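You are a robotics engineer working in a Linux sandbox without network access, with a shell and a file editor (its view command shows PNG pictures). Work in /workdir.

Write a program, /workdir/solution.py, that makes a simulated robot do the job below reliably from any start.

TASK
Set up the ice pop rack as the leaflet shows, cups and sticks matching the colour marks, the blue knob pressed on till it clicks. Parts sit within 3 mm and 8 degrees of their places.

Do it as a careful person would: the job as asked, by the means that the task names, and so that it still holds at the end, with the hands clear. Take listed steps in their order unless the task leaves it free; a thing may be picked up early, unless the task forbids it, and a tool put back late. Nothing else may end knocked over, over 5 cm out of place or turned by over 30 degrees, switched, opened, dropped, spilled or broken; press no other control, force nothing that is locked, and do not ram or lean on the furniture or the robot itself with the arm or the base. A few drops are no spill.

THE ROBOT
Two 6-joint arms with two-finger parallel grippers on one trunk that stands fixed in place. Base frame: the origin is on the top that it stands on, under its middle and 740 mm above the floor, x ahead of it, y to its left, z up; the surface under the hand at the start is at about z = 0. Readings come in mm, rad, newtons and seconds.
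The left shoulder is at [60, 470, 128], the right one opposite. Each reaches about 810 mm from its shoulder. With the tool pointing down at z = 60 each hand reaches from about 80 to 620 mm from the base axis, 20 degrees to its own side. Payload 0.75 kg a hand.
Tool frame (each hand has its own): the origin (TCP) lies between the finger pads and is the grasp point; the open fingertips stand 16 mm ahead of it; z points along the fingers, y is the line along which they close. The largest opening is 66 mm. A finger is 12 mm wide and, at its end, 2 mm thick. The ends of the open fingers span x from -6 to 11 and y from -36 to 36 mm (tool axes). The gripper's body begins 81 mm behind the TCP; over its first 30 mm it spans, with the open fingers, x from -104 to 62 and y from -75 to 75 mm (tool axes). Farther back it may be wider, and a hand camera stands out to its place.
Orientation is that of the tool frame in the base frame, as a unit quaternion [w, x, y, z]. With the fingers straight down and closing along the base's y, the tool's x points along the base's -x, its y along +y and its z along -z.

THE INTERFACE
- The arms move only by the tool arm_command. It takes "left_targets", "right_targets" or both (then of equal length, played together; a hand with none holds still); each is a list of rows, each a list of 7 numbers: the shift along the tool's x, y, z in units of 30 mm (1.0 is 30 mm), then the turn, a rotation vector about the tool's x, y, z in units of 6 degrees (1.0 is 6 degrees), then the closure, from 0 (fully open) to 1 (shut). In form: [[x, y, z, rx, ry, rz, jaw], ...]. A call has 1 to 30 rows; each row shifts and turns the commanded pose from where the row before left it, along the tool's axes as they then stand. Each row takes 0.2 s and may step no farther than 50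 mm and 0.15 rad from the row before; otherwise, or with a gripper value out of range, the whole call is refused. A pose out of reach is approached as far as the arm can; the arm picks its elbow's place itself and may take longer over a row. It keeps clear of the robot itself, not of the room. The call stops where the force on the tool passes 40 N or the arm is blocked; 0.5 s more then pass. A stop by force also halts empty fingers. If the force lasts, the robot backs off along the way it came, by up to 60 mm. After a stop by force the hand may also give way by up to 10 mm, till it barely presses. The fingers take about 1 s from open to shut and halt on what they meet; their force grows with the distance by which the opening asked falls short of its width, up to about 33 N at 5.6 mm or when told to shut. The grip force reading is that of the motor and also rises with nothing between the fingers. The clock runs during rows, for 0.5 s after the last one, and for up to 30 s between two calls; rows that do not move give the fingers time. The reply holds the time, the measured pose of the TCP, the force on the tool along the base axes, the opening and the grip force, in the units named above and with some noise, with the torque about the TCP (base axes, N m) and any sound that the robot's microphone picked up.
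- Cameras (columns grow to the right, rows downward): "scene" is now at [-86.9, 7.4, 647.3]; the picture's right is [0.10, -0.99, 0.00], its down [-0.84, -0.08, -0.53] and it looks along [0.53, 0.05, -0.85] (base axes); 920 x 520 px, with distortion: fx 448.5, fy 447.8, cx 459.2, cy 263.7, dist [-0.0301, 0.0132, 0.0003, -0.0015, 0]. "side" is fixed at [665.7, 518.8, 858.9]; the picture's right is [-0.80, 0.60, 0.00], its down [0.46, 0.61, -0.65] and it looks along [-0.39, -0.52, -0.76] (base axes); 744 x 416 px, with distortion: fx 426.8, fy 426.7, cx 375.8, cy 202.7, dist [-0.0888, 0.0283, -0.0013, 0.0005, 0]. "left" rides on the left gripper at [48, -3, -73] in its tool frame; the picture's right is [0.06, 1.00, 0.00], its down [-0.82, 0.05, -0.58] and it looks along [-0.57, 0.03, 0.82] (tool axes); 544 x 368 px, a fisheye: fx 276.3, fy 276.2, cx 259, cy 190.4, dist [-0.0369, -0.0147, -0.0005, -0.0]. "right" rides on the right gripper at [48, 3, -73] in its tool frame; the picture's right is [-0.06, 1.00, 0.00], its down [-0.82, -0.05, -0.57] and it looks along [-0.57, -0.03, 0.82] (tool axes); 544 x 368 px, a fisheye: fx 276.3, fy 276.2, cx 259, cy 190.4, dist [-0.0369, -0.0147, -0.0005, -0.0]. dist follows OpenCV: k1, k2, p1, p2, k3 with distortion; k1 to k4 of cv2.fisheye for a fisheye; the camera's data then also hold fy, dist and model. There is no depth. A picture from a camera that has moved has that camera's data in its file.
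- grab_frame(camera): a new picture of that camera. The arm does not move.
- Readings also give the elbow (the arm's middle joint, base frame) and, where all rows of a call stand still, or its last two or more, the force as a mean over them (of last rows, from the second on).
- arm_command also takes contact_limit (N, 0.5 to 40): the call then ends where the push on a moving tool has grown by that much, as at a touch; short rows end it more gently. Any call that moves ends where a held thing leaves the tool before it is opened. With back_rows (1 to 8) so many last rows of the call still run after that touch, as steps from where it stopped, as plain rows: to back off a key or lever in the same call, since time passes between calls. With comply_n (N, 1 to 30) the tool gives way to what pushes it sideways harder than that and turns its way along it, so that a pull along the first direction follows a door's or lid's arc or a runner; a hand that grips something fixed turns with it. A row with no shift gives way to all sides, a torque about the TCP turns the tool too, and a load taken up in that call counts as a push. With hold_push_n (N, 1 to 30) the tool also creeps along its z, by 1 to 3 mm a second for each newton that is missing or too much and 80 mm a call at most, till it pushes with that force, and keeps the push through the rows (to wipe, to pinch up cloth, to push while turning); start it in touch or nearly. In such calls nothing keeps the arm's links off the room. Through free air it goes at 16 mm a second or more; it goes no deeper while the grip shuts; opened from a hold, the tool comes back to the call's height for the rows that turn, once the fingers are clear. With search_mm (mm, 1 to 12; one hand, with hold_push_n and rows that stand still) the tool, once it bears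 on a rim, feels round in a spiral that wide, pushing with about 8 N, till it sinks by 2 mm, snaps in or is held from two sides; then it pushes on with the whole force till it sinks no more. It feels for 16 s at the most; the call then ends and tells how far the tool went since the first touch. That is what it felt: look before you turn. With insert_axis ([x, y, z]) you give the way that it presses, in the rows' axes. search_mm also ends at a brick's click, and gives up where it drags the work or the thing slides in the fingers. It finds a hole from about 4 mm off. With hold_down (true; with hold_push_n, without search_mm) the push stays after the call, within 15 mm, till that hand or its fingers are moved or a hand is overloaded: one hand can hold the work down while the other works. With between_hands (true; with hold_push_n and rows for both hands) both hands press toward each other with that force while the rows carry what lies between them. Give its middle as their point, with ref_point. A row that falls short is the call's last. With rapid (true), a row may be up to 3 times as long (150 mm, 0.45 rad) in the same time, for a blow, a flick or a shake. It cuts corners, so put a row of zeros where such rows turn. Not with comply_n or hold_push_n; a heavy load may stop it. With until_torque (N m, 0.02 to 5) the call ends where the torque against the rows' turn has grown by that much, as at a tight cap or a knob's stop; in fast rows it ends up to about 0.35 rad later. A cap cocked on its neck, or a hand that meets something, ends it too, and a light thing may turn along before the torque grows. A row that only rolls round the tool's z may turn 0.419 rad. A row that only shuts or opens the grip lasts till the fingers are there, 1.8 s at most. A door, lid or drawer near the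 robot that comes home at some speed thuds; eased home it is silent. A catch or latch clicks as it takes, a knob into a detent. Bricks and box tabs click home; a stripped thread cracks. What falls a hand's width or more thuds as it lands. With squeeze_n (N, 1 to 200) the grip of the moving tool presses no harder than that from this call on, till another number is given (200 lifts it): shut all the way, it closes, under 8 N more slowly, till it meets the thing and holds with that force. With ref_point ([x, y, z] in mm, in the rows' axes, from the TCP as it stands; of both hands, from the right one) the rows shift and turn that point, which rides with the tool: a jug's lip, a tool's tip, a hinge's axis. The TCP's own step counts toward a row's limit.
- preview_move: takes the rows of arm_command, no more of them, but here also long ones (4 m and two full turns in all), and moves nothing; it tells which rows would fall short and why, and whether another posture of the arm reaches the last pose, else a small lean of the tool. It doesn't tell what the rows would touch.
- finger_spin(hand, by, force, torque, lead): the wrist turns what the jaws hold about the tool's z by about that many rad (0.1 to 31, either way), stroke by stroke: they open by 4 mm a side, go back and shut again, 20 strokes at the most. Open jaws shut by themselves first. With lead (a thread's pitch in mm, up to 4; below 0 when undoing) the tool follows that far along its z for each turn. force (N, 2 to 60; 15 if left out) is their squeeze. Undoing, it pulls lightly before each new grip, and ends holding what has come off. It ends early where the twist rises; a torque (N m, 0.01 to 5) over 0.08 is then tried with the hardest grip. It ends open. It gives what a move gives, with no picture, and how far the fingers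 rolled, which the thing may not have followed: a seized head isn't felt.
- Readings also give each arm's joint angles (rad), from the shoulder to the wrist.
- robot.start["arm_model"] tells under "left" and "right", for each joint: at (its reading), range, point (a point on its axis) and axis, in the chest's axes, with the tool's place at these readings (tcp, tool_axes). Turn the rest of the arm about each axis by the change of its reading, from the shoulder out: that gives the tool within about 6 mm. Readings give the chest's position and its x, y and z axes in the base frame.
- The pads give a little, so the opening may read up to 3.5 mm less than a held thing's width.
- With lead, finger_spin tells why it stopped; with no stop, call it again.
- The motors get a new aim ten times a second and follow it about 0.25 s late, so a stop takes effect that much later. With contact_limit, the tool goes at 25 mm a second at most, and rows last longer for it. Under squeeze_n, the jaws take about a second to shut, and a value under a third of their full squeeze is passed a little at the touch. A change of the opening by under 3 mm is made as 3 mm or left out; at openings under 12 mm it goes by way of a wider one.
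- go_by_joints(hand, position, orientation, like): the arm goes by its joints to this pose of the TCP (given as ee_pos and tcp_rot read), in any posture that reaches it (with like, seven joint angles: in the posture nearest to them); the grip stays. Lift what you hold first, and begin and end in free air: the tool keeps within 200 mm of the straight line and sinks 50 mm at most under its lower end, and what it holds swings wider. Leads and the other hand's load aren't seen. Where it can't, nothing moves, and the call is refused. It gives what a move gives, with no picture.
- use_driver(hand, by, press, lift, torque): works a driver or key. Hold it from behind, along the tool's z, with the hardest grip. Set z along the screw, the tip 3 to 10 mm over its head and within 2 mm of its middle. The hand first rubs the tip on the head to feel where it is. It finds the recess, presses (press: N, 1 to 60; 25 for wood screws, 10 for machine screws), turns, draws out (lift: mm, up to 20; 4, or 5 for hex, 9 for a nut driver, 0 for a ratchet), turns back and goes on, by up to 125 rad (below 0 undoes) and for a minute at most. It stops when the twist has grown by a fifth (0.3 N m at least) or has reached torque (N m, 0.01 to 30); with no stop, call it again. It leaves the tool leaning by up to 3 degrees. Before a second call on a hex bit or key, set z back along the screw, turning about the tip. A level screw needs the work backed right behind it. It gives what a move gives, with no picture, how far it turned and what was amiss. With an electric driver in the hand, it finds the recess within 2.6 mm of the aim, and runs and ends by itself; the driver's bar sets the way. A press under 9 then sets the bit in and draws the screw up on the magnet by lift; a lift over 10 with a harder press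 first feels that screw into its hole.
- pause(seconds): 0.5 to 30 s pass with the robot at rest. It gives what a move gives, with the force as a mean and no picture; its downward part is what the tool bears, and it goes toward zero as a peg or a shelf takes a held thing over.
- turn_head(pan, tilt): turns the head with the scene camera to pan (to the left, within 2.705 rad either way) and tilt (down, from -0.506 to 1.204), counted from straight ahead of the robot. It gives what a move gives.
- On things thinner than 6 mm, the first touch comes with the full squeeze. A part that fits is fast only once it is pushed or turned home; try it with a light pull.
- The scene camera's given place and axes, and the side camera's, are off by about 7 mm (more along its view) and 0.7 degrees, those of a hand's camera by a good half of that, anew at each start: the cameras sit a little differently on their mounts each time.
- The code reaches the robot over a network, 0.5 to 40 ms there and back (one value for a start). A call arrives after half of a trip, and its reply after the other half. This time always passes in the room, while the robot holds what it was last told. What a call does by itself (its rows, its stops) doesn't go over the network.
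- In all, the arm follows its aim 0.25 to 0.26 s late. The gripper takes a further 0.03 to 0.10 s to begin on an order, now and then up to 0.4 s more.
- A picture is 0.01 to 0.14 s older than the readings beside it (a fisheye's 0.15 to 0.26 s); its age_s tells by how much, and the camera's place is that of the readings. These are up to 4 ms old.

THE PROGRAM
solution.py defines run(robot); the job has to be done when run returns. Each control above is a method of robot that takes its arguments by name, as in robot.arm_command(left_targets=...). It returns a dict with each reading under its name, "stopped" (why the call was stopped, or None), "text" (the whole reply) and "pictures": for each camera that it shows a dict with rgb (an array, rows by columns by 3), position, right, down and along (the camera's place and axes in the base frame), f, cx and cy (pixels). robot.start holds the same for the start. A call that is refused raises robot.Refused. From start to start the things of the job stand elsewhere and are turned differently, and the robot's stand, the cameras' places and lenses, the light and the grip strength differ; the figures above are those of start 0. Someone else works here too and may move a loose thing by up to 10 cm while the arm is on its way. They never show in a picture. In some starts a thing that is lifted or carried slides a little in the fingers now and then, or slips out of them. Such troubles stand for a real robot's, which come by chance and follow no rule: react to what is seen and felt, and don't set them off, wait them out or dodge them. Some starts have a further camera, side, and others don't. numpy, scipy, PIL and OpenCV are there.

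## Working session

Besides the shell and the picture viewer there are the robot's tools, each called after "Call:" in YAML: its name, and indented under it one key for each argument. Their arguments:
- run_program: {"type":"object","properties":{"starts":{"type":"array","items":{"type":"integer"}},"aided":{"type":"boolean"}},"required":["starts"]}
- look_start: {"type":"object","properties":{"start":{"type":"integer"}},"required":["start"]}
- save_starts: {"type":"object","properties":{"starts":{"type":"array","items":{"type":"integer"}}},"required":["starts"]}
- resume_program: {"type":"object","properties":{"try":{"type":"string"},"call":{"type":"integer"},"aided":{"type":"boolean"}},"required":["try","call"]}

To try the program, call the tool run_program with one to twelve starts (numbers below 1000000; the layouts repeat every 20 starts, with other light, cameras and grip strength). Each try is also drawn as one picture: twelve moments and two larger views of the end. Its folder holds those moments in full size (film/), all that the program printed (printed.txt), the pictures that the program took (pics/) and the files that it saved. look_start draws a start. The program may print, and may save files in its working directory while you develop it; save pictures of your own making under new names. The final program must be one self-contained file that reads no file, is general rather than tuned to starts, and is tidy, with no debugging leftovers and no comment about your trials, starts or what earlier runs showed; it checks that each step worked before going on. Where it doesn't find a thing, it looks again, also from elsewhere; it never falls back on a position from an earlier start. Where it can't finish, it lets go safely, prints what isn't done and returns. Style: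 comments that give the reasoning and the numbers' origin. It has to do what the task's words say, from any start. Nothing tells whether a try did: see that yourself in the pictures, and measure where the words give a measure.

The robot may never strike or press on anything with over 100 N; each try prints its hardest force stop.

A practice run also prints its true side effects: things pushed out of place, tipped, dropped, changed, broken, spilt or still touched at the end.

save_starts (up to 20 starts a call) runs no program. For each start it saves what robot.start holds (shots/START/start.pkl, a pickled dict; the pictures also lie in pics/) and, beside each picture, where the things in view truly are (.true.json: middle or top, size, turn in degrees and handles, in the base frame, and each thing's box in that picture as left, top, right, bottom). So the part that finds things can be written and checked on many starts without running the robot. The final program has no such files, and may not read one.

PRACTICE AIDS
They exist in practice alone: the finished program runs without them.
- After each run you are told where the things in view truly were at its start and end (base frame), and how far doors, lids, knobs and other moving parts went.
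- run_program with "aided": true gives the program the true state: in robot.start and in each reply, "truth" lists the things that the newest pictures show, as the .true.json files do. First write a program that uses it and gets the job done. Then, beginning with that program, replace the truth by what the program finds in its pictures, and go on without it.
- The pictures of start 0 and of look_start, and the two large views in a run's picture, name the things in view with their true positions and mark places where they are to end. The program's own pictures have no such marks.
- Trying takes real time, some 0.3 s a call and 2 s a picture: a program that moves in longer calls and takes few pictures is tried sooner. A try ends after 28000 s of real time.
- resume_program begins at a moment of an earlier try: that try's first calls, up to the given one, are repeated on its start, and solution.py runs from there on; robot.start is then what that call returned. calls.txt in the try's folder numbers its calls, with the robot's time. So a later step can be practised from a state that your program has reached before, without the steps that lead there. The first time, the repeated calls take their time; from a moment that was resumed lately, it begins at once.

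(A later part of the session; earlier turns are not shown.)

Call:
run_program:
  starts: [30,37,32,21,35,24,33,26,23,29,38,20]

```text
start 30: the program ran to its end; ended at 801 s after 573 calls; force stops 0; side effects: none; picture: runs/016_start30/film.png
truly, at the start (base frame, mm): red ice pop cup middle [445.0, 105.0, 37.0], turned 2.0 degrees; red ice pop stick middle [257.0, -421.0, 48.0], turned -81.0 degrees; yellow ice pop cup middle [117.0, 100.0, 37.0], turned -116.0 degrees; yellow ice pop stick middle [426.0, -296.0, 48.0], turned -118.0 degrees; green ice pop cup middle [560.0, 307.0, 37.0], turned -30.0 degrees; green ice pop stick middle [240.0, -318.0, 48.0], turned -81.0 degrees; yellow ice pop cup middle [226.0, 433.0, 37.0], turned -138.0 degrees; yellow ice pop stick middle [249.0, -369.0, 48.0], turned -81.0 degrees; green ice pop cup middle [486.0, 330.0, 37.0], turned 47.0 degrees; green ice pop stick middle [378.0, -388.0, 48.0], turned -118.0 degrees; red ice pop cup middle [94.0, 211.0, 37.0], turned -132.0 degrees; red ice pop stick middle [402.0, -342.0, 48.0], turned -118.0 degrees; stick guide middle [272.0, -91.0, 18.0], turned -93.0 degrees; lock knob middle [117.0, -50.0, 13.0], turned 2.0 degrees; stick rest middle [402.0, -342.0, 31.0], turned -118.0 degrees; cup rest middle [385.0, 255.0, 33.0], turned -90.0 degrees
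truly, at the end (base frame, mm): red ice pop cup middle [380.0, -158.0, 49.0], turned -91.0 degrees; red ice pop stick middle [380.0, -158.0, 80.0], turned -89.0 degrees; yellow ice pop cup middle [380.0, -81.0, 49.0], turned -90.0 degrees; yellow ice pop stick middle [378.0, 21.0, 80.0], turned -88.0 degrees; green ice pop cup middle [380.0, -120.0, 49.0], turned -90.0 degrees; green ice pop stick middle [379.0, -17.0, 80.0], turned -90.0 degrees; yellow ice pop cup middle [381.0, 20.0, 49.0], turned -90.0 degrees; yellow ice pop stick middle [379.0, -81.0, 80.0], turned -90.0 degrees; green ice pop cup middle [379.0, -18.0, 49.0], turned -90.0 degrees; green ice pop stick middle [379.0, -118.0, 80.0], turned -90.0 degrees; red ice pop cup middle [381.0, 57.0, 49.0], turned -90.0 degrees; red ice pop stick middle [379.0, 59.0, 80.0], turned -90.0 degrees; stick guide middle [379.0, -49.0, 90.0], turned -90.0 degrees; lock knob middle [380.0, -50.0, 108.0], turned -15.0 degrees; stick rest middle [250.0, -369.0, 31.0], turned -81.0 degrees; stick rest middle [400.0, -342.0, 31.0], turned -118.0 degrees
The rack is set up.

start 37: the program ran to its end; ended at 738 s after 531 calls; force stops 0; side effects: none; picture: runs/016_start37/film.png
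truly, at the start (base frame, mm): red ice pop cup middle [411.0, 294.0, 37.0], turned 11.0 degrees; red ice pop stick middle [233.0, -321.0, 48.0], turned -79.0 degrees; yellow ice pop cup middle [408.0, 478.0, 37.0], turned 151.0 degrees; yellow ice pop stick middle [365.0, -237.0, 48.0], turned -97.0 degrees; green ice pop cup middle [426.0, -73.0, 37.0], turned -102.0 degrees; green ice pop stick middle [213.0, -219.0, 48.0], turned -79.0 degrees; yellow ice pop cup middle [92.0, 102.0, 37.0], turned -141.0 degrees; yellow ice pop stick middle [223.0, -270.0, 48.0], turned -79.0 degrees; green ice pop cup middle [448.0, 373.0, 37.0], turned 122.0 degrees; green ice pop stick middle [352.0, -340.0, 48.0], turned -97.0 degrees; red ice pop cup middle [92.0, 233.0, 37.0], turned -69.0 degrees; red ice pop stick middle [359.0, -289.0, 48.0], turned -97.0 degrees; stick guide middle [217.0, -4.0, 18.0], turned -84.0 degrees; lock knob middle [133.0, -92.0, 13.0], turned 12.0 degrees; stick rest middle [359.0, -289.0, 31.0], turned -97.0 degrees; stick rest middle [223.0, -270.0, 31.0], turned -79.0 degrees
truly, at the end (base frame, mm): red ice pop cup middle [331.0, 109.0, 49.0], turned -90.0 degrees; red ice pop stick middle [330.0, -110.0, 80.0], turned -90.0 degrees; yellow ice pop cup middle [329.0, 70.0, 49.0], turned 91.0 degrees; yellow ice pop stick middle [330.0, 69.0, 80.0], turned -90.0 degrees; green ice pop cup middle [331.0, -70.0, 49.0], turned -90.0 degrees; green ice pop stick middle [330.0, 32.0, 80.0], turned -91.0 degrees; yellow ice pop cup middle [330.0, -33.0, 49.0], turned -90.0 degrees; yellow ice pop stick middle [330.0, -33.0, 80.0], turned -90.0 degrees; green ice pop cup middle [330.0, 31.0, 49.0], turned 90.0 degrees; green ice pop stick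 middle [330.0, -70.0, 80.0], turned -90.0 degrees; red ice pop cup middle [331.0, -108.0, 49.0], turned 90.0 degrees; red ice pop stick middle [330.0, 107.0, 80.0], turned -91.0 degrees; stick guide middle [329.0, -1.0, 90.0], turned -90.0 degrees; lock knob middle [330.0, 0.0, 108.0], turned 34.0 degrees; cup rest middle [220.0, 305.0, 33.0], turned -90.0 degrees; cup rest middle [335.0, 305.0, 33.0], turned -90.0 degrees
The rack is set up.

start 32: the program ran to its end; ended at 671 s after 464 calls; force stops 0; side effects: none; picture: runs/016_start32/film.png
truly, at the start (base frame, mm): red ice pop cup middle [370.0, 289.0, 41.0], turned -90.0 degrees; red ice pop stick middle [273.0, -406.0, 48.0], turned -96.0 degrees; yellow ice pop cup middle [65.0, 259.0, 37.0], turned 11.0 degrees; yellow ice pop stick middle [530.0, -284.0, 48.0], turned -118.0 degrees; green ice pop cup middle [479.0, 245.0, 37.0], turned -22.0 degrees; green ice pop stick middle [285.0, -303.0, 48.0], turned -96.0 degrees; yellow ice pop cup middle [480.0, 60.0, 37.0], turned 140.0 degrees; yellow ice pop stick middle [279.0, -354.0, 48.0], turned -96.0 degrees; green ice pop cup middle [251.0, 114.0, 37.0], turned -168.0 degrees; green ice pop stick middle [481.0, -376.0, 48.0], turned -118.0 degrees; red ice pop cup middle [181.0, 144.0, 37.0], turned 126.0 degrees; red ice pop stick middle [505.0, -330.0, 48.0], turned -118.0 degrees; stick guide middle [275.0, -94.0, 18.0], turned -93.0 degrees; lock knob middle [103.0, -193.0, 13.0], turned 73.0 degrees; wooden rest middle [275.0, -94.0, 7.0], turned -93.0 degrees; stick rest middle [279.0, -354.0, 31.0], turned -96.0 degrees
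truly, at the end (base frame, mm): red ice pop cup middle [381.0, 57.0, 49.0], turned 90.0 degrees; red ice pop stick middle [379.0, -160.0, 80.0], turned -90.0 degrees; yellow ice pop cup middle [379.0, 20.0, 49.0], turned -90.0 degrees; yellow ice pop stick middle [379.0, 19.0, 80.0], turned -90.0 degrees; green ice pop cup middle [380.0, -18.0, 49.0], turned -90.0 degrees; green ice pop stick middle [381.0, -19.0, 80.0], turned -90.0 degrees; yellow ice pop cup middle [381.0, -82.0, 49.0], turned 91.0 degrees; yellow ice pop stick middle [379.0, -83.0, 80.0], turned -90.0 degrees; green ice pop cup middle [380.0, -121.0, 49.0], turned -90.0 degrees; green ice pop stick middle [379.0, -121.0, 80.0], turned -90.0 degrees; red ice pop cup middle [380.0, -158.0, 49.0], turned 90.0 degrees; red ice pop stick middle [380.0, 57.0, 80.0], turned -90.0 degrees; stick guide middle [380.0, -51.0, 90.0], turned -90.0 degrees; lock knob middle [380.0, -50.0, 108.0], turned 28.0 degrees; stick rest middle [280.0, -354.0, 31.0], turned -96.0 degrees; cup rest middle [270.0, 255.0, 33.0], turned -90.0 degrees
The rack is set up.

start 21: the program ran to its end; ended at 739 s after 506 calls; force stops 0; side effects: none; picture: runs/016_start21/film.png
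truly, at the start (base frame, mm): red ice pop cup middle [209.0, 390.0, 37.0], turned 65.0 degrees; red ice pop stick middle [247.0, -370.0, 48.0], turned -123.0 degrees; yellow ice pop cup middle [124.0, 175.0, 37.0], turned 30.0 degrees; yellow ice pop stick middle [478.0, -230.0, 48.0], turned -102.0 degrees; green ice pop cup middle [305.0, 396.0, 37.0], turned -47.0 degrees; green ice pop stick middle [303.0, -283.0, 48.0], turned -123.0 degrees; yellow ice pop cup middle [169.0, 261.0, 37.0], turned 73.0 degrees; yellow ice pop stick middle [275.0, -326.0, 48.0], turned -123.0 degrees; green ice pop cup middle [129.0, 78.0, 37.0], turned -172.0 degrees; green ice pop stick middle [457.0, -331.0, 48.0], turned -102.0 degrees; red ice pop cup middle [486.0, 11.0, 37.0], turned -59.0 degrees; red ice pop stick middle [468.0, -280.0, 48.0], turned -102.0 degrees; stick guide middle [237.0, -54.0, 18.0], turned -98.0 degrees; lock knob middle [111.0, 2.0, 13.0], turned 6.0 degrees; cup rest middle [270.0, 255.0, 33.0], turned -90.0 degrees; cup rest middle [385.0, 255.0, 33.0], turned -90.0 degrees
truly, at the end (base frame, mm): red ice pop cup middle [380.0, 58.0, 49.0], turned 89.0 degrees; red ice pop stick middle [381.0, -157.0, 80.0], turned -90.0 degrees; yellow ice pop cup middle [380.0, -82.0, 49.0], turned -90.0 degrees; yellow ice pop stick middle [380.0, 21.0, 80.0], turned -91.0 degrees; green ice pop cup middle [381.0, -19.0, 49.0], turned 90.0 degrees; green ice pop stick middle [380.0, -17.0, 80.0], turned -87.0 degrees; yellow ice pop cup middle [380.0, 19.0, 49.0], turned -90.0 degrees; yellow ice pop stick middle [380.0, -82.0, 80.0], turned -90.0 degrees; green ice pop cup middle [380.0, -120.0, 49.0], turned 89.0 degrees; green ice pop stick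 middle [381.0, -118.0, 80.0], turned -90.0 degrees; red ice pop cup middle [381.0, -158.0, 49.0], turned -89.0 degrees; red ice pop stick middle [379.0, 59.0, 80.0], turned -86.0 degrees; stick guide middle [380.0, -49.0, 90.0], turned -90.0 degrees; lock knob middle [380.0, -50.0, 108.0], turned -39.0 degrees; stick rest middle [274.0, -327.0, 31.0], turned -123.0 degrees; cup rest middle [270.0, 255.0, 33.0], turned -90.0 degrees
The rack is set up.

start 35: the program ran to its end; ended at 784 s after 558 calls; force stops 0; side effects: none; picture: runs/016_start35/film.png
truly, at the start (base frame, mm): red ice pop cup middle [464.0, 271.0, 37.0], turned 169.0 degrees; red ice pop stick middle [311.0, -310.0, 48.0], turned -91.0 degrees; yellow ice pop cup middle [74.0, 309.0, 37.0], turned -21.0 degrees; yellow ice pop stick middle [501.0, -209.0, 48.0], turned -84.0 degrees; green ice pop cup middle [128.0, 91.0, 37.0], turned 85.0 degrees; green ice pop stick middle [313.0, -206.0, 48.0], turned -91.0 degrees; yellow ice pop cup middle [103.0, 161.0, 37.0], turned 39.0 degrees; yellow ice pop stick middle [312.0, -258.0, 48.0], turned -91.0 degrees; green ice pop cup middle [472.0, 198.0, 37.0], turned 59.0 degrees; green ice pop stick middle [511.0, -313.0, 48.0], turned -84.0 degrees; red ice pop cup middle [143.0, 256.0, 37.0], turned -96.0 degrees; red ice pop stick middle [506.0, -261.0, 48.0], turned -84.0 degrees; stick guide middle [266.0, 31.0, 18.0], turned -89.0 degrees; lock knob middle [172.0, -239.0, 13.0], turned 107.0 degrees; stick rest middle [312.0, -258.0, 31.0], turned -91.0 degrees; wooden rest middle [266.0, 31.0, 7.0], turned -89.0 degrees
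truly, at the end (base frame, mm): red ice pop cup middle [380.0, 157.0, 49.0], turned 89.0 degrees; red ice pop stick middle [379.0, -60.0, 80.0], turned -90.0 degrees; yellow ice pop cup middle [379.0, 120.0, 49.0], turned -90.0 degrees; yellow ice pop stick middle [380.0, 118.0, 80.0], turned -90.0 degrees; green ice pop cup middle [381.0, -21.0, 49.0], turned 90.0 degrees; green ice pop stick middle [380.0, 81.0, 80.0], turned -89.0 degrees; yellow ice pop cup middle [380.0, 18.0, 49.0], turned 90.0 degrees; yellow ice pop stick middle [380.0, 17.0, 80.0], turned -90.0 degrees; green ice pop cup middle [380.0, 81.0, 49.0], turned 90.0 degrees; green ice pop stick middle [381.0, -20.0, 80.0], turned -90.0 degrees; red ice pop cup middle [381.0, -59.0, 49.0], turned 90.0 degrees; red ice pop stick middle [380.0, 156.0, 80.0], turned -90.0 degrees; stick guide middle [380.0, 49.0, 90.0], turned -90.0 degrees; lock knob middle [380.0, 50.0, 108.0], turned 84.0 degrees; cup rest middle [270.0, 355.0, 33.0], turned -90.0 degrees; cup rest middle [385.0, 355.0, 33.0], turned -90.0 degrees
The rack is set up.

start 24: the program ran to its end; ended at 732 s after 512 calls; force stops 0; side effects: none; picture: runs/016_start24/film.png
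truly, at the start (base frame, mm): red ice pop cup middle [438.0, 83.0, 37.0], turned -40.0 degrees; red ice pop stick middle [209.0, -369.0, 48.0], turned -76.0 degrees; yellow ice pop cup middle [225.0, 492.0, 37.0], turned -168.0 degrees; yellow ice pop stick middle [323.0, -219.0, 48.0], turned -91.0 degrees; green ice pop cup middle [101.0, 53.0, 37.0], turned -172.0 degrees; green ice pop stick middle [184.0, -268.0, 48.0], turned -76.0 degrees; yellow ice pop cup middle [410.0, 169.0, 37.0], turned -167.0 degrees; yellow ice pop stick middle [197.0, -319.0, 48.0], turned -76.0 degrees; green ice pop cup middle [59.0, 176.0, 37.0], turned 38.0 degrees; green ice pop stick middle [322.0, -323.0, 48.0], turned -91.0 degrees; red ice pop cup middle [264.0, 177.0, 37.0], turned -54.0 degrees; red ice pop stick middle [322.0, -271.0, 48.0], turned -91.0 degrees; stick guide middle [191.0, -13.0, 18.0], turned -90.0 degrees; lock knob middle [415.0, -46.0, 13.0], turned -124.0 degrees; stick rest middle [322.0, -271.0, 31.0], turned -91.0 degrees; cup rest middle [335.0, 305.0, 33.0], turned -90.0 degrees
truly, at the end (base frame, mm): red ice pop cup middle [330.0, -107.0, 49.0], turned -90.0 degrees; red ice pop stick middle [329.0, -109.0, 80.0], turned -90.0 degrees; yellow ice pop cup middle [330.0, 69.0, 49.0], turned 90.0 degrees; yellow ice pop stick middle [330.0, 69.0, 80.0], turned -90.0 degrees; green ice pop cup middle [331.0, -71.0, 49.0], turned -90.0 degrees; green ice pop stick middle [330.0, 31.0, 80.0], turned -91.0 degrees; yellow ice pop cup middle [331.0, -32.0, 49.0], turned 90.0 degrees; yellow ice pop stick middle [329.0, -33.0, 80.0], turned -83.0 degrees; green ice pop cup middle [331.0, 31.0, 49.0], turned 90.0 degrees; green ice pop stick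 middle [330.0, -70.0, 80.0], turned -90.0 degrees; red ice pop cup middle [331.0, 108.0, 49.0], turned -90.0 degrees; red ice pop stick middle [329.0, 107.0, 80.0], turned -90.0 degrees; stick guide middle [330.0, -1.0, 90.0], turned -90.0 degrees; lock knob middle [330.0, 0.0, 108.0], turned 170.0 degrees; stick rest middle [193.0, -319.0, 31.0], turned -75.0 degrees; cup rest middle [220.0, 305.0, 33.0], turned -90.0 degrees
The rack is set up.

start 33: the program ran to its end; ended at 722 s after 505 calls; force stops 0; side effects: none; picture: runs/016_start33/film.png
truly, at the start (base frame, mm): red ice pop cup middle [460.0, -166.0, 37.0], turned 76.0 degrees; red ice pop stick middle [246.0, -496.0, 48.0], turned -113.0 degrees; yellow ice pop cup middle [287.0, 185.0, 41.0], turned -95.0 degrees; yellow ice pop stick middle [468.0, -432.0, 48.0], turned -94.0 degrees; green ice pop cup middle [132.0, 87.0, 37.0], turned -82.0 degrees; green ice pop stick middle [287.0, -401.0, 48.0], turned -113.0 degrees; yellow ice pop cup middle [137.0, 250.0, 37.0], turned 120.0 degrees; yellow ice pop stick middle [266.0, -448.0, 48.0], turned -113.0 degrees; green ice pop cup middle [81.0, -69.0, 37.0], turned 99.0 degrees; green ice pop stick middle [460.0, -536.0, 48.0], turned -94.0 degrees; red ice pop cup middle [482.0, 27.0, 37.0], turned -142.0 degrees; red ice pop stick middle [464.0, -484.0, 48.0], turned -94.0 degrees; stick guide middle [278.0, -169.0, 18.0], turned -93.0 degrees; lock knob middle [196.0, -227.0, 13.0], turned -176.0 degrees; stick rest middle [266.0, -448.0, 31.0], turned -113.0 degrees; stick rest middle [464.0, -484.0, 31.0], turned -94.0 degrees
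truly, at the end (base frame, mm): red ice pop cup middle [380.0, -258.0, 49.0], turned 90.0 degrees; red ice pop stick middle [382.0, -257.0, 80.0], turned -90.0 degrees; yellow ice pop cup middle [380.0, -183.0, 49.0], turned -90.0 degrees; yellow ice pop stick middle [380.0, -80.0, 80.0], turned -90.0 degrees; green ice pop cup middle [379.0, -118.0, 49.0], turned -90.0 degrees; green ice pop stick middle [381.0, -117.0, 80.0], turned -90.0 degrees; yellow ice pop cup middle [381.0, -81.0, 49.0], turned -90.0 degrees; yellow ice pop stick middle [382.0, -182.0, 80.0], turned -90.0 degrees; green ice pop cup middle [380.0, -221.0, 49.0], turned 90.0 degrees; green ice pop stick middle [382.0, -218.0, 80.0], turned 90.0 degrees; red ice pop cup middle [381.0, -42.0, 49.0], turned -90.0 degrees; red ice pop stick middle [381.0, -40.0, 80.0], turned -90.0 degrees; stick guide middle [381.0, -149.0, 90.0], turned -90.0 degrees; lock knob middle [380.0, -150.0, 108.0], turned 159.0 degrees; stick rest middle [267.0, -448.0, 31.0], turned -113.0 degrees; stick rest middle [467.0, -485.0, 31.0], turned -95.0 degrees
The rack is set up.

start 26: the program ran to its end; ended at 701 s after 474 calls; force stops 0; side effects: none; picture: runs/016_start26/film.png
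truly, at the start (base frame, mm): red ice pop cup middle [526.0, 404.0, 37.0], turned 178.0 degrees; red ice pop stick middle [232.0, -337.0, 48.0], turned -114.0 degrees; yellow ice pop cup middle [145.0, 314.0, 37.0], turned -122.0 degrees; yellow ice pop stick middle [465.0, -266.0, 48.0], turned -107.0 degrees; green ice pop cup middle [463.0, -133.0, 37.0], turned 7.0 degrees; green ice pop stick middle [275.0, -243.0, 48.0], turned -114.0 degrees; yellow ice pop cup middle [72.0, 136.0, 37.0], turned -35.0 degrees; yellow ice pop stick middle [253.0, -290.0, 48.0], turned -114.0 degrees; green ice pop cup middle [464.0, 3.0, 37.0], turned 144.0 degrees; green ice pop stick middle [434.0, -366.0, 48.0], turned -107.0 degrees; red ice pop cup middle [204.0, 394.0, 37.0], turned -113.0 degrees; red ice pop stick middle [449.0, -316.0, 48.0], turned -107.0 degrees; stick guide middle [243.0, -5.0, 18.0], turned -81.0 degrees; lock knob middle [565.0, -378.0, 13.0], turned 30.0 degrees; stick rest middle [253.0, -290.0, 31.0], turned -114.0 degrees; cup rest middle [385.0, 255.0, 33.0], turned -90.0 degrees
truly, at the end (base frame, mm): red ice pop cup middle [380.0, 58.0, 49.0], turned 89.0 degrees; red ice pop stick middle [381.0, -159.0, 80.0], turned -90.0 degrees; yellow ice pop cup middle [381.0, 19.0, 49.0], turned 90.0 degrees; yellow ice pop stick middle [381.0, 19.0, 80.0], turned -89.0 degrees; green ice pop cup middle [380.0, -121.0, 49.0], turned 90.0 degrees; green ice pop stick middle [381.0, -19.0, 80.0], turned -90.0 degrees; yellow ice pop cup middle [380.0, -82.0, 49.0], turned -90.0 degrees; yellow ice pop stick middle [381.0, -82.0, 80.0], turned -90.0 degrees; green ice pop cup middle [381.0, -19.0, 49.0], turned 90.0 degrees; green ice pop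 stick middle [382.0, -121.0, 80.0], turned -90.0 degrees; red ice pop cup middle [380.0, -158.0, 49.0], turned -90.0 degrees; red ice pop stick middle [381.0, 57.0, 80.0], turned -90.0 degrees; stick guide middle [381.0, -50.0, 90.0], turned -90.0 degrees; lock knob middle [380.0, -50.0, 108.0], turned 76.0 degrees; stick rest middle [253.0, -290.0, 31.0], turned -114.0 degrees; cup rest middle [270.0, 255.0, 33.0], turned -90.0 degrees
The rack is set up.

start 23: the program ran to its end; ended at 835 s after 568 calls; force stops 0; side effects: none; picture: runs/016_start23/film.png
truly, at the start (base frame, mm): red ice pop cup middle [195.0, 329.0, 37.0], turned 173.0 degrees; red ice pop stick middle [253.0, -317.0, 48.0], turned -111.0 degrees; yellow ice pop cup middle [153.0, 166.0, 37.0], turned -55.0 degrees; yellow ice pop stick middle [548.0, -204.0, 48.0], turned -105.0 degrees; green ice pop cup middle [485.0, 44.0, 37.0], turned -133.0 degrees; green ice pop stick middle [290.0, -220.0, 48.0], turned -111.0 degrees; yellow ice pop cup middle [454.0, 241.0, 13.0], turned 36.0 degrees; yellow ice pop stick middle [272.0, -269.0, 48.0], turned -111.0 degrees; green ice pop cup middle [475.0, 361.0, 37.0], turned 72.0 degrees; green ice pop stick middle [521.0, -304.0, 48.0], turned -105.0 degrees; red ice pop cup middle [52.0, 151.0, 37.0], turned -28.0 degrees; red ice pop stick middle [534.0, -254.0, 48.0], turned -105.0 degrees; stick guide middle [274.0, 15.0, 18.0], turned -89.0 degrees; lock knob middle [417.0, -162.0, 13.0], turned -159.0 degrees; stick rest middle [272.0, -269.0, 31.0], turned -111.0 degrees; wooden rest middle [274.0, 15.0, 7.0], turned -89.0 degrees
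truly, at the end (base frame, mm): red ice pop cup middle [380.0, 159.0, 49.0], turned 90.0 degrees; red ice pop stick middle [379.0, -57.0, 80.0], turned -90.0 degrees; yellow ice pop cup middle [379.0, 18.0, 49.0], turned -90.0 degrees; yellow ice pop stick middle [380.0, 121.0, 80.0], turned -90.0 degrees; green ice pop cup middle [380.0, -20.0, 49.0], turned -90.0 degrees; green ice pop stick middle [381.0, 82.0, 80.0], turned -90.0 degrees; yellow ice pop cup middle [380.0, 121.0, 49.0], turned 90.0 degrees; yellow ice pop stick middle [380.0, 19.0, 80.0], turned -90.0 degrees; green ice pop cup middle [380.0, 82.0, 49.0], turned -91.0 degrees; green ice pop stick middle [380.0, -19.0, 80.0], turned -90.0 degrees; red ice pop cup middle [380.0, -59.0, 49.0], turned 90.0 degrees; red ice pop stick middle [380.0, 159.0, 80.0], turned -91.0 degrees; stick guide middle [380.0, 50.0, 90.0], turned -90.0 degrees; lock knob middle [380.0, 50.0, 108.0], turned -137.0 degrees; cup rest middle [270.0, 355.0, 33.0], turned -90.0 degrees; cup rest middle [385.0, 355.0, 33.0], turned -90.0 degrees
The rack is set up.

start 29: the program ran to its end; ended at 649 s after 446 calls; force stops 0; side effects: none; picture: runs/016_start29/film.png
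truly, at the start (base frame, mm): red ice pop cup middle [83.0, 85.0, 37.0], turned 33.0 degrees; red ice pop stick middle [239.0, -385.0, 48.0], turned -89.0 degrees; yellow ice pop cup middle [155.0, 364.0, 37.0], turned 123.0 degrees; yellow ice pop stick middle [433.0, -297.0, 48.0], turned -91.0 degrees; green ice pop cup middle [152.0, -94.0, 37.0], turned 174.0 degrees; green ice pop stick middle [237.0, -281.0, 48.0], turned -89.0 degrees; yellow ice pop cup middle [478.0, 397.0, 37.0], turned 152.0 degrees; yellow ice pop stick middle [238.0, -333.0, 48.0], turned -89.0 degrees; green ice pop cup middle [191.0, 204.0, 37.0], turned -1.0 degrees; green ice pop stick middle [431.0, -401.0, 48.0], turned -91.0 degrees; red ice pop cup middle [458.0, -62.0, 37.0], turned 109.0 degrees; red ice pop stick middle [432.0, -349.0, 48.0], turned -91.0 degrees; stick guide middle [267.0, -6.0, 18.0], turned -90.0 degrees; lock knob middle [494.0, -465.0, 13.0], turned 60.0 degrees; cup rest middle [385.0, 255.0, 33.0], turned -90.0 degrees; cup rest middle [270.0, 255.0, 33.0], turned -90.0 degrees
truly, at the end (base frame, mm): red ice pop cup middle [381.0, 57.0, 49.0], turned 89.0 degrees; red ice pop stick middle [380.0, -158.0, 80.0], turned -90.0 degrees; yellow ice pop cup middle [380.0, -83.0, 49.0], turned -90.0 degrees; yellow ice pop stick middle [380.0, 19.0, 80.0], turned -90.0 degrees; green ice pop cup middle [380.0, -121.0, 49.0], turned -90.0 degrees; green ice pop stick middle [379.0, -17.0, 80.0], turned -90.0 degrees; yellow ice pop cup middle [381.0, 19.0, 49.0], turned -90.0 degrees; yellow ice pop stick middle [379.0, -82.0, 80.0], turned -90.0 degrees; green ice pop cup middle [380.0, -19.0, 49.0], turned 90.0 degrees; green ice pop stick middle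 [379.0, -121.0, 80.0], turned -90.0 degrees; red ice pop cup middle [379.0, -158.0, 49.0], turned 89.0 degrees; red ice pop stick middle [380.0, 59.0, 80.0], turned -89.0 degrees; stick guide middle [379.0, -50.0, 90.0], turned -90.0 degrees; lock knob middle [380.0, -50.0, 108.0], turned 127.0 degrees; stick rest middle [238.0, -330.0, 31.0], turned -89.0 degrees; cup rest middle [270.0, 255.0, 33.0], turned -90.0 degrees
The rack is set up.

start 38: the program ran to its end; ended at 899 s after 630 calls; force stops 1, the hardest at 40 N; side effects: none; picture: runs/016_start38/film.png
truly, at the start (base frame, mm): red ice pop cup middle [479.0, 366.0, 37.0], turned -19.0 degrees; red ice pop stick middle [326.0, -325.0, 48.0], turned -78.0 degrees; yellow ice pop cup middle [127.0, 155.0, 37.0], turned -27.0 degrees; yellow ice pop stick middle [429.0, -213.0, 48.0], turned -89.0 degrees; green ice pop cup middle [261.0, 510.0, 37.0], turned 83.0 degrees; green ice pop stick middle [305.0, -223.0, 48.0], turned -78.0 degrees; yellow ice pop cup middle [506.0, 138.0, 37.0], turned 108.0 degrees; yellow ice pop stick middle [315.0, -274.0, 48.0], turned -78.0 degrees; green ice pop cup middle [149.0, 281.0, 37.0], turned 172.0 degrees; green ice pop stick middle [430.0, -317.0, 48.0], turned -89.0 degrees; red ice pop cup middle [413.0, 234.0, 38.0], turned 96.0 degrees; red ice pop stick middle [429.0, -265.0, 48.0], turned -89.0 degrees; stick guide middle [251.0, 67.0, 18.0], turned -91.0 degrees; lock knob middle [165.0, -213.0, 13.0], turned -177.0 degrees; stick rest middle [315.0, -274.0, 31.0], turned -78.0 degrees; stick rest middle [429.0, -265.0, 31.0], turned -89.0 degrees
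truly, at the end (base frame, mm): red ice pop cup middle [380.0, 159.0, 49.0], turned -90.0 degrees; red ice pop stick middle [379.0, -57.0, 80.0], turned -90.0 degrees; yellow ice pop cup middle [380.0, 120.0, 49.0], turned -89.0 degrees; yellow ice pop stick middle [380.0, 121.0, 80.0], turned -90.0 degrees; green ice pop cup middle [381.0, 82.0, 49.0], turned -91.0 degrees; green ice pop stick middle [379.0, 83.0, 80.0], turned -90.0 degrees; yellow ice pop cup middle [379.0, 18.0, 49.0], turned 90.0 degrees; yellow ice pop stick middle [379.0, 19.0, 80.0], turned -91.0 degrees; green ice pop cup middle [380.0, -21.0, 49.0], turned -90.0 degrees; green ice pop stick middle [380.0, -20.0, 80.0], turned -90.0 degrees; red ice pop cup middle [380.0, -58.0, 49.0], turned -90.0 degrees; red ice pop stick middle [379.0, 159.0, 80.0], turned -90.0 degrees; stick guide middle [380.0, 50.0, 90.0], turned -90.0 degrees; lock knob middle [380.0, 50.0, 108.0], turned -132.0 degrees; cup rest middle [270.0, 355.0, 33.0], turned -90.0 degrees; cup rest middle [385.0, 355.0, 33.0], turned -90.0 degrees
The rack is set up.

start 20: the program ran to its end; ended at 723 s after 498 calls; force stops 0; side effects: none; picture: runs/016_start20/film.png
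truly, at the start (base frame, mm): red ice pop cup middle [451.0, 313.0, 37.0], turned -137.0 degrees; red ice pop stick middle [272.0, -384.0, 48.0], turned -85.0 degrees; yellow ice pop cup middle [302.0, 429.0, 37.0], turned -114.0 degrees; yellow ice pop stick middle [386.0, -274.0, 48.0], turned -74.0 degrees; green ice pop cup middle [188.0, 78.0, 37.0], turned -176.0 degrees; green ice pop stick middle [264.0, -280.0, 48.0], turned -85.0 degrees; yellow ice pop cup middle [441.0, 155.0, 37.0], turned -13.0 degrees; yellow ice pop stick middle [268.0, -332.0, 48.0], turned -85.0 degrees; green ice pop cup middle [75.0, 130.0, 37.0], turned 174.0 degrees; green ice pop stick middle [415.0, -374.0, 48.0], turned -74.0 degrees; red ice pop cup middle [426.0, -13.0, 37.0], turned 140.0 degrees; red ice pop stick middle [401.0, -324.0, 48.0], turned -74.0 degrees; stick guide middle [174.0, -119.0, 18.0], turned -91.0 degrees; lock knob middle [406.0, -128.0, 13.0], turned -142.0 degrees; cup rest middle [335.0, 255.0, 33.0], turned -90.0 degrees; stick rest middle [268.0, -332.0, 31.0], turned -85.0 degrees
truly, at the end (base frame, mm): red ice pop cup middle [330.0, 57.0, 49.0], turned 90.0 degrees; red ice pop stick middle [329.0, -158.0, 80.0], turned -90.0 degrees; yellow ice pop cup middle [331.0, 19.0, 49.0], turned 90.0 degrees; yellow ice pop stick middle [331.0, 20.0, 80.0], turned -89.0 degrees; green ice pop cup middle [331.0, -120.0, 49.0], turned 90.0 degrees; green ice pop stick middle [330.0, -19.0, 80.0], turned -92.0 degrees; yellow ice pop cup middle [330.0, -83.0, 49.0], turned -90.0 degrees; yellow ice pop stick middle [329.0, -83.0, 80.0], turned -91.0 degrees; green ice pop cup middle [330.0, -18.0, 49.0], turned -90.0 degrees; green ice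 pop stick middle [329.0, -119.0, 80.0], turned -90.0 degrees; red ice pop cup middle [330.0, -159.0, 49.0], turned 90.0 degrees; red ice pop stick middle [330.0, 58.0, 80.0], turned -90.0 degrees; stick guide middle [330.0, -50.0, 90.0], turned -90.0 degrees; lock knob middle [330.0, -50.0, 108.0], turned -30.0 degrees; stick rest middle [269.0, -332.0, 31.0], turned -85.0 degrees; stick rest middle [406.0, -321.0, 31.0], turned -74.0 degrees
The rack is set up.
```

```bash
cd /workdir; for d in runs/016_*; do echo "== $d $(grep -c ===== $d/notes.txt) carries, $(tail -1 $d/notes.txt)"; egrep "held back|CHECK FAILED|SLIPPED|no way|hunt|stop |REFUSED|lost \['" $d/notes.txt | cut -c1-150; done
```

```text
== runs/016_start20 16 carries, [498 723s] real 876.50 cpu 70.17 pictures 85
[215 365s] stop stopped in row 20 (right hand): the held thing left the tool; the commanded pose is now the measured one
[215 365s] SLIPPED  [ 325.05 -156.54  205.6 ]
[310 492s] held back [-0.14 -2.18 56.19] [-10.4, -18.0, 0.9]
[449 664s] held back [-1.01 -2.07 57.07] [-4.9, -7.6, 13.5]
== runs/016_start21 16 carries, [506 739s] real 923.93 cpu 75.57 pictures 89
[300 490s] held back [ 1.26 -1.53 12.37] [-4.7, -7.5, 10.0]
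== runs/016_start23 17 carries, [568 835s] real 1029.33 cpu 85.50 pictures 100
[304 497s] held back [-1.95 -1.97 56.41] [-11.5, -14.8, 2.4]
[439 680s] held back [-1.51 -1.92 55.99] [5.1, 7.0, 11.3]
[450 690s] held back [-1.25 -4.92 55.46] [12.5, 15.1, 15.7]
== runs/016_start24 15 carries, [512 732s] real 971.97 cpu 74.28 pictures 91
[84 165s] CHECK FAILED
[399 599s] held back [ 0.07 -1.96 54.49] [-9.8, -16.1, 8.0]
[411 610s] held back [-0.71 -2.36 55.61] [-6.1, -7.8, 9.2]
[450 657s] held back [-2.08  0.24 56.79] [-4.3, -6.7, 8.8]
== runs/016_start26 15 carries, [474 701s] real 876.40 cpu 71.47 pictures 88
[133 240s] held back [ 0.33 -2.36  4.2 ] [4.1, 0.8, 15.0]
[390 597s] held back [-0.57 -1.21 55.56] [-12.4, -12.1, 6.2]
== runs/016_start29 14 carries, [446 649s] real 848.55 cpu 65.68 pictures 84
== runs/016_start30 17 carries, [573 801s] real 1010.10 cpu 79.63 pictures 106
[267 438s] near lost ['the knob']
[331 520s] held back [-2.98 -4.71 56.23] [10.8, 14.1, 18.1]
[343 532s] held back [-1.39 -2.53 55.93] [1.9, 1.0, 10.8]
[357 546s] held back [-1.5  -3.14 56.28] [6.3, 7.6, 12.9]
[370 559s] held back [-2.7  -2.63 56.02] [-2.2, -4.2, 6.6]
[380 568s] held back [ 0.09 -2.94 56.1 ] [-9.1, -13.1, 1.7]
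[394 582s] held back [-1.36 -2.66 56.16] [6.9, 8.5, 14.0]
[493 704s] held back [-1.35 -1.27 56.5 ] [-6.7, -9.6, 9.4]
== runs/016_start32 14 carries, [464 671s] real 850.92 cpu 65.25 pictures 82
[443 646s] held back [-0.95 -1.82 54.99] [-3.0, -2.5, 14.9]
== runs/016_start33 15 carries, [505 722s] real 917.26 cpu 70.01 pictures 86
[338 512s] held back [-1.2  -1.02 58.76] [1.7, 0.9, 12.9]
[415 606s] held back [-0.41  1.2  56.36] [-12.5, -11.0, 6.7]
== runs/016_start35 16 carries, [558 784s] real 971.06 cpu 72.00 pictures 95
[341 516s] held back [ 0.14 -2.46 56.33] [1.4, 1.3, 15.7]
[381 567s] held back [ 0.89 -1.08 56.6 ] [-5.7, 8.0, 10.7]
[468 676s] held back [-1.85 -4.07 56.42] [5.5, 5.9, 11.6]
== runs/016_start37 14 carries, [531 738s] real 952.40 cpu 71.82 pictures 91
[136 240s] held back [-0.71 -1.04  5.05] [6.3, 6.5, 18.8]
[153 258s] held back [-0.86  0.08  5.55] [3.6, 5.5, 19.0]
[345 516s] held back [-1.5  -2.04 56.73] [6.4, 8.3, 18.0]
[425 614s] held back [-1.14 -1.82 56.08] [-8.8, -14.4, 6.2]
[502 706s] held back [-0.13  0.03 55.4 ] [-10.0, -11.4, 7.8]
== runs/016_start38 18 carries, [630 899s] real 1147.85 cpu 80.14 pictures 103
[278 440s] stop stopped in row 1 (right hand): the force on the tool passed its limit at 40 N (the readings are from after the stop); the commanded po
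[512 761s] held back [-0.12 -1.   56.36] [8.8, 10.1, 12.4]
[554 812s] held back [ 0.53 -2.4  55.58] [3.8, 4.5, 16.1]
[567 824s] held back [ 0.35  0.71 56.39] [13.0, 16.0, 24.3]
```

```bash
cd /workdir; n(){ awk -F'[][ ]' -v a=$2 -v b=$3 '$2>=a && $2<=b' runs/016_start$1/notes.txt | cut -c1-170; }; n 30 316 408; echo; n 38 262 300
```

```text
[320 510s] grip [-0.56 -0.02  0.75 -0.1   0.08 -0.04] 0.77 0.77
[320 510s] holder [ 0.57 -0.43  2.37  0.02  0.01  0.  ] 0.90 [0.41 0.72 1.23]
[320 510s] error [-0.3  -0.66 -0.7   0.05 -0.29  0.03]
[324 513s] grip [ 0.45  0.02 -0.52 -0.11 -0.27 -0.12] 0.74 0.74
[324 513s] holder [ 0.21  0.07  2.3  -0.06  0.02  0.01] 0.90 [0.41 0.74 1.23]
[324 513s] error [ 0.58  1.2  -0.79 -0.23 -0.16 -0.91]
[327 516s] grip [-0.3  -0.01  0.32  0.09  0.15  0.1 ] 0.77 0.77
[327 516s] holder [ 0.46 -0.48  2.42 -0.02 -0.    0.01] 0.90 [0.42 0.69 1.2 ]
[327 516s] error [-0.71 -0.83 -1.42 -0.18 -0.07  0.08]
[328 517s] feel 9.00 8.57 19.37 [ 1.91  2.47 -8.57] [-15.4, -20.6, -7.6]
[329 518s] feel 13.00 11.17 19.37 [  2.56   2.79 -11.17] [7.1, 8.6, 9.2]
[330 519s] feel 17.00 11.04 19.37 [  2.86   3.28 -11.04] [-13.1, -18.3, -3.0]
[331 520s] feel 21.00 11.13 19.37 [  2.89   3.67 -11.13] [10.8, 14.1, 18.1]
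[331 520s] held back [-2.98 -4.71 56.23] [10.8, 14.1, 18.1]
[332 520s] grip [-0.37 -0.08  0.34  0.39  0.42  0.74] 0.73 0.73
[332 520s] holder [ 0.51 -0.37  2.7   0.03  0.07  0.16] 0.90 [0.39 0.63 1.11]
[333 522s] aside [0. 0.]
[339 527s] grip [ 0.25  0.01 -0.1  -0.17 -0.17 -0.27] 0.77 0.77
[339 527s] holder [ 0.44 -0.41  2.4  -0.   -0.04  0.08] 0.90 [0.41 0.74 1.23]
[339 527s] error [-0.12  0.17 -0.71 -0.28  0.04 -0.49]
[340 529s] feel 9.00 9.70 18.67 [ 1.02  1.1  -9.7 ] [-11.5, -14.4, -2.2]
[341 530s] feel 13.00 10.78 18.67 [  1.37   1.8  -10.78] [-13.5, -17.0, -4.7]
[342 531s] feel 17.00 10.73 18.67 [  1.61   2.28 -10.73] [-3.9, -4.4, 3.3]
[343 532s] feel 21.00 10.73 18.67 [  1.7    2.48 -10.73] [1.9, 1.0, 10.8]
[343 532s] held back [-1.39 -2.53 55.93] [1.9, 1.0, 10.8]
[344 532s] grip [-0.13  0.02 -0.07 -0.03 -0.47 -0.07] 0.74 0.75
[344 532s] holder [ 0.61 -0.48  2.47 -0.04 -0.01  0.  ] 0.84 [0.4  0.74 1.19]
[345 534s] aside [0. 0.]
[349 537s] grip [ 0.67  0.07 -0.67 -0.02  0.07 -0.05] 0.74 0.74
[349 537s] holder [ 0.79 -0.45  2.6  -0.03 -0.03  0.03] 0.90 [0.42 0.73 1.23]
[349 537s] error [ 0.18  1.25 -0.31  0.22 -0.06 -0.1 ]
[353 541s] grip [-0.19  0.06  0.26 -0.61  0.2  -0.96] 0.74 0.74
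[353 541s] holder [ 0.4  -0.48  2.33 -0.04 -0.02  0.03] 0.91 [0.41 0.68 1.19]
[353 541s] error [ 0.06 -0.2  -1.38  0.16  0.61 -2.11]
[354 542s] feel 9.00 6.88 19.33 [ 1.08  1.76 -6.88] [-7.3, -10.0, -0.8]
[355 543s] feel 13.00 10.99 19.33 [  1.74   2.01 -10.99] [-14.6, -19.6, -5.9]
[356 544s] feel 17.00 10.94 19.33 [  1.96   3.19 -10.94] [-11.4, -16.0, -2.2]
[357 546s] feel 21.00 11.04 19.33 [  2.05   3.1  -11.04] [6.3, 7.6, 12.9]
[357 546s] held back [-1.5  -3.14 56.28] [6.3, 7.6, 12.9]
[358 546s] grip [-0.14  0.18 -0.15 -0.68 -0.04 -1.33] 0.71 0.71
[358 546s] holder [ 0.8  -0.85  2.61 -0.01  0.02 -0.05] 0.82 [0.4  0.7  1.18]
[359 547s] aside [0. 0.]
[366 554s] grip [-0.05 -0.15  0.34  0.37  0.22  1.01] 0.75 0.75
[366 554s] holder [ 0.33 -0.56  2.73  0.   -0.    0.24] 0.91 [0.4  0.67 1.17]
[366 554s] error [-0.77  0.32 -1.92 -0.04  0.01  1.61]
[367 555s] feel 9.00 6.51 19.88 [ 1.41  1.74 -6.51] [-7.7, -10.2, -1.3]
[368 556s] feel 13.00 11.39 19.88 [  1.56   2.   -11.39] [-13.6, -19.6, -6.5]
[369 557s] feel 17.00 11.89 19.88 [  1.97   2.4  -11.89] [-7.5, -10.3, -0.9]
[370 559s] feel 21.00 11.85 19.88 [  2.31   2.88 -11.85] [-2.2, -4.2, 6.6]
[370 559s] held back [-2.7  -2.63 56.02] [-2.2, -4.2, 6.6]
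[371 559s] grip [ 0.4   0.02 -0.8   0.39 -0.74  0.49] 0.71 0.71
[371 559s] holder [ 0.69 -0.23  2.79 -0.05 -0.    0.24] 0.88 [0.39 0.63 1.08]
[372 560s] aside [0. 0.]
[377 564s] grip [ 0.01 -0.07  0.27  0.24  0.43  0.45] 0.72 0.72
[377 564s] holder [ 0.67 -0.73  2.71 -0.07 -0.02  0.  ] 0.90 [0.41 0.71 1.22]
[377 564s] error [ 0.96 -0.16  2.21  0.52 -0.22 -0.01]
[378 566s] feel 9.00 6.39 15.74 [ 0.21  0.76 -6.39] [1.1, 2.5, 6.0]
[379 567s] feel 13.00 7.78 15.74 [ 0.3   1.08 -7.78] [-1.1, -0.6, 7.4]
[380 568s] feel 17.00 7.63 15.74 [ 0.87  2.25 -7.63] [-9.1, -13.1, 1.7]
[380 568s] held back [ 0.09 -2.94 56.1 ] [-9.1, -13.1, 1.7]
[381 568s] grip [ 0.05  0.03 -0.27 -0.06 -0.49 -0.11] 0.71 0.71
[381 568s] holder [ 0.61 -0.49  2.63 -0.1  -0.07  0.1 ] 0.83 [0.4  0.7  1.18]
[382 569s] aside [0. 0.]
[390 577s] grip [-0.05 -0.    0.3  -0.1   0.62 -0.02] 0.75 0.75
[390 577s] holder [ 0.42 -0.66  2.68  0.01 -0.    0.02] 0.90 [0.41 0.71 1.22]
[390 577s] error [ 0.19 -0.1  -0.37  0.42  0.46 -0.37]
[391 579s] feel 9.00 6.00 18.32 [ 1.28  1.15 -6.  ] [2.0, 1.0, 4.9]
[392 580s] feel 13.00 10.09 18.32 [  1.42   1.5  -10.09] [-4.3, -5.8, 3.4]
[393 581s] feel 17.00 10.17 18.32 [  1.55   1.89 -10.17] [4.3, 5.0, 10.6]
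[394 582s] feel 21.00 10.15 18.32 [  1.87   2.48 -10.15] [6.9, 8.5, 14.0]
[394 582s] held back [-1.36 -2.66 56.16] [6.9, 8.5, 14.0]
[395 582s] grip [ 0.01 -0.01  0.05 -0.12  1.16 -0.11] 0.69 0.71
[395 582s] holder [ 0.84 -0.4   2.97 -0.01 -0.01 -0.01] 0.88 [0.4  0.71 1.18]
[396 584s] aside [0.  0.5]
[399 586s] grip [-0.38 -0.05  0.48  0.07 -0.74  0.13] 0.78 0.78
[399 586s] holder [ 0.17 -0.53  2.66 -0.15 -0.02  0.04] 0.90 [0.42 0.7  1.19]
[399 586s] error [-0.86 -1.98 -0.98 -0.82  0.22 -0.13]
[401 587s] grip [ 0.01  0.01 -0.04  0.12 -0.04  0.09] 0.77 0.77
[401 587s] holder [ 0.14 -0.52  2.54 -0.12 -0.02  0.04] 0.90 [0.41 0.75 1.23]
[401 587s] error [-0.01 -0.38  0.01 -0.68  0.32 -0.12]
[402 588s] feel 9.00 8.30 17.94 [ 0.7  0.4 -8.3] [-5.3, -6.8, -0.3]
[403 590s] feel 13.00 10.90 17.94 [  0.93   0.43 -10.9 ] [0.4, 0.0, 3.7]
[404 591s] feel 17.00 15.30 17.94 [  0.79   0.78 -15.3 ] [-1.6, -1.9, 3.6]
[405 592s] feel 19.65 18.00 17.94 [  0.73   0.71 -18.  ] [-4.1, -5.0, 1.7]
[405 592s] dipped [ 0.37  0.53 47.9 ] [-4.1, -5.0, 1.7]
[406 593s] feel 12.00 12.98 39.91 [ -0.01  -0.79 -13.  ] [2.4, 2.0, 5.7]
[407 594s] feel 24.00 26.41 39.91 [  0.11  -0.71 -26.42] [4.2, 3.7, 5.7]
[408 595s] feel 36.00 36.51 39.91 [  0.17  -0.66 -36.52] [3.5, 1.6, 5.5]

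[262 420s] width 24.50 [-0.55 -0.44  0.56 -0.11 -0.28 -0.26]
[265 427s] grip [ 0.5  -0.03 -1.05  0.22 -3.78 -0.03] 0.58 0.71
[265 427s] holder [-0.45 -0.32  1.06  0.06 -0.    0.16] 0.92 [0.36 0.19 0.64]
[265 427s] aside [0. 0.]
[270 432s] grip [ 0.03  0.04 -0.03  0.11 -0.01  0.04] 0.74 0.74
[270 432s] holder [-0.48 -0.32  0.95 -0.21 -0.09  0.22] 0.89 [0.37 0.27 0.67]
[270 432s] error [ 0.15  0.39  1.56  0.09  0.13 -0.11]
[271 434s] feel 9.00 6.83 12.39 [ 1.4   1.02 -6.83] [-2.4, -3.8, 2.7]
[272 435s] feel 13.00 9.52 12.39 [ 1.39  1.83 -9.52] [4.7, 7.5, 6.7]
[273 436s] feel 15.87 15.68 12.39 [  1.21   1.23 -15.68] [-17.5, -27.3, -7.1]
[273 436s] dipped [-0.55 -0.79  4.76] [-17.5, -27.3, -7.1]
[273 436s] down [-0.55 -0.79  4.76] [-17.5, -27.3, -7.1]
[273 436s] down [-0.55 -0.79  4.76] [-17.5, -27.3, -7.1]
[274 437s] press 8 [382.83  52.21 129.32] [-17.0, -25.8, 2.0] [0.3, -0.17, 0.0] [ 0.73  9.71  1.   -1.53 -4.93  2.42]
[275 438s] press 12 [382.93  52.22 129.12] [-4.8, -8.9, 14.2] [-0.02, 0.05, -0.01] [ 0.88 21.76  3.59 -2.6  -3.07  2.59]
[276 438s] press 16 [382.84  51.92 128.42] [10.9, 14.6, 30.2] [-0.47, 0.29, 0.03] [ 1.03 37.34 -2.2  -3.7   3.6   3.12]
[277 439s] press 20 [382.84  51.92 128.32] [-12.5, -20.1, 17.2] [0.14, -0.25, -0.03] [ 1.03 49.73  0.07 -4.72  5.44  3.14]
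[278 440s] SOUND ['heard: snap']
[278 440s] stop stopped in row 1 (right hand): the force on the tool passed its limit at 40 N (the readings are from after the stop); the commanded pose is now the measur
[282 444s] holder [-0.81 -0.2   1.5  -0.02  0.06  0.23] 0.93 [0.37 0.17 0.62]
[282 444s] share 0.67
[282 444s] check the knob [ 0.29 -0.32  1.04] 0.60 -0.96 0.41
[282 444s] ===== the red stick [ 431.1  -264.72   47.99] 108 [('right', 24, 10, 0.3), ('left', 24, 20, 0.7)]
[284 448s] hover [ 431.94 -265.52   49.13] tilt 0
[284 448s] seen off by [-1.27  1.29  1.13 -0.01 -0.08 -0.54]
[286 451s] near [ 432.32 -265.11   49.37] tilt 0
[286 451s] seen off by [-0.37 -0.41  0.24  0.01  0.02  0.24]
[287 453s] feel 7.00 5.50 21.93 [ 0.4   0.43 -5.51] [3.8, 1.3, 6.1]
[288 454s] feel 14.00 12.02 21.93 [ -0.58   0.67 -12.03] [3.7, 0.8, 6.8]
[289 455s] feel 21.00 20.22 21.93 [ -1.18   2.43 -20.05] [4.1, 0.1, 6.3]
[290 456s] feel 22.71 21.10 21.93 [ -1.49   2.94 -20.85] [1.2, -0.3, 5.8]
[291 457s] feel 23.71 23.93 21.93 [ -1.79   3.14 -23.67] [-0.8, -0.9, 4.1]
[291 457s] at grasp [ 0.84 -0.12  1.96  0.13  0.13 -0.15]
[294 461s] width 22.80 [ 0.32 -0.1   0.46 -0.2   0.26  0.1 ]
[297 467s] grip [-0.17 -0.05 -0.57 -0.37 -0.82  0.08] 0.73 0.74
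[297 467s] holder [-0.35 -0.46  1.13 -0.03  0.04 -0.01] 0.93 [0.36 0.15 0.69]
[297 467s] aside [0. 0.]
```

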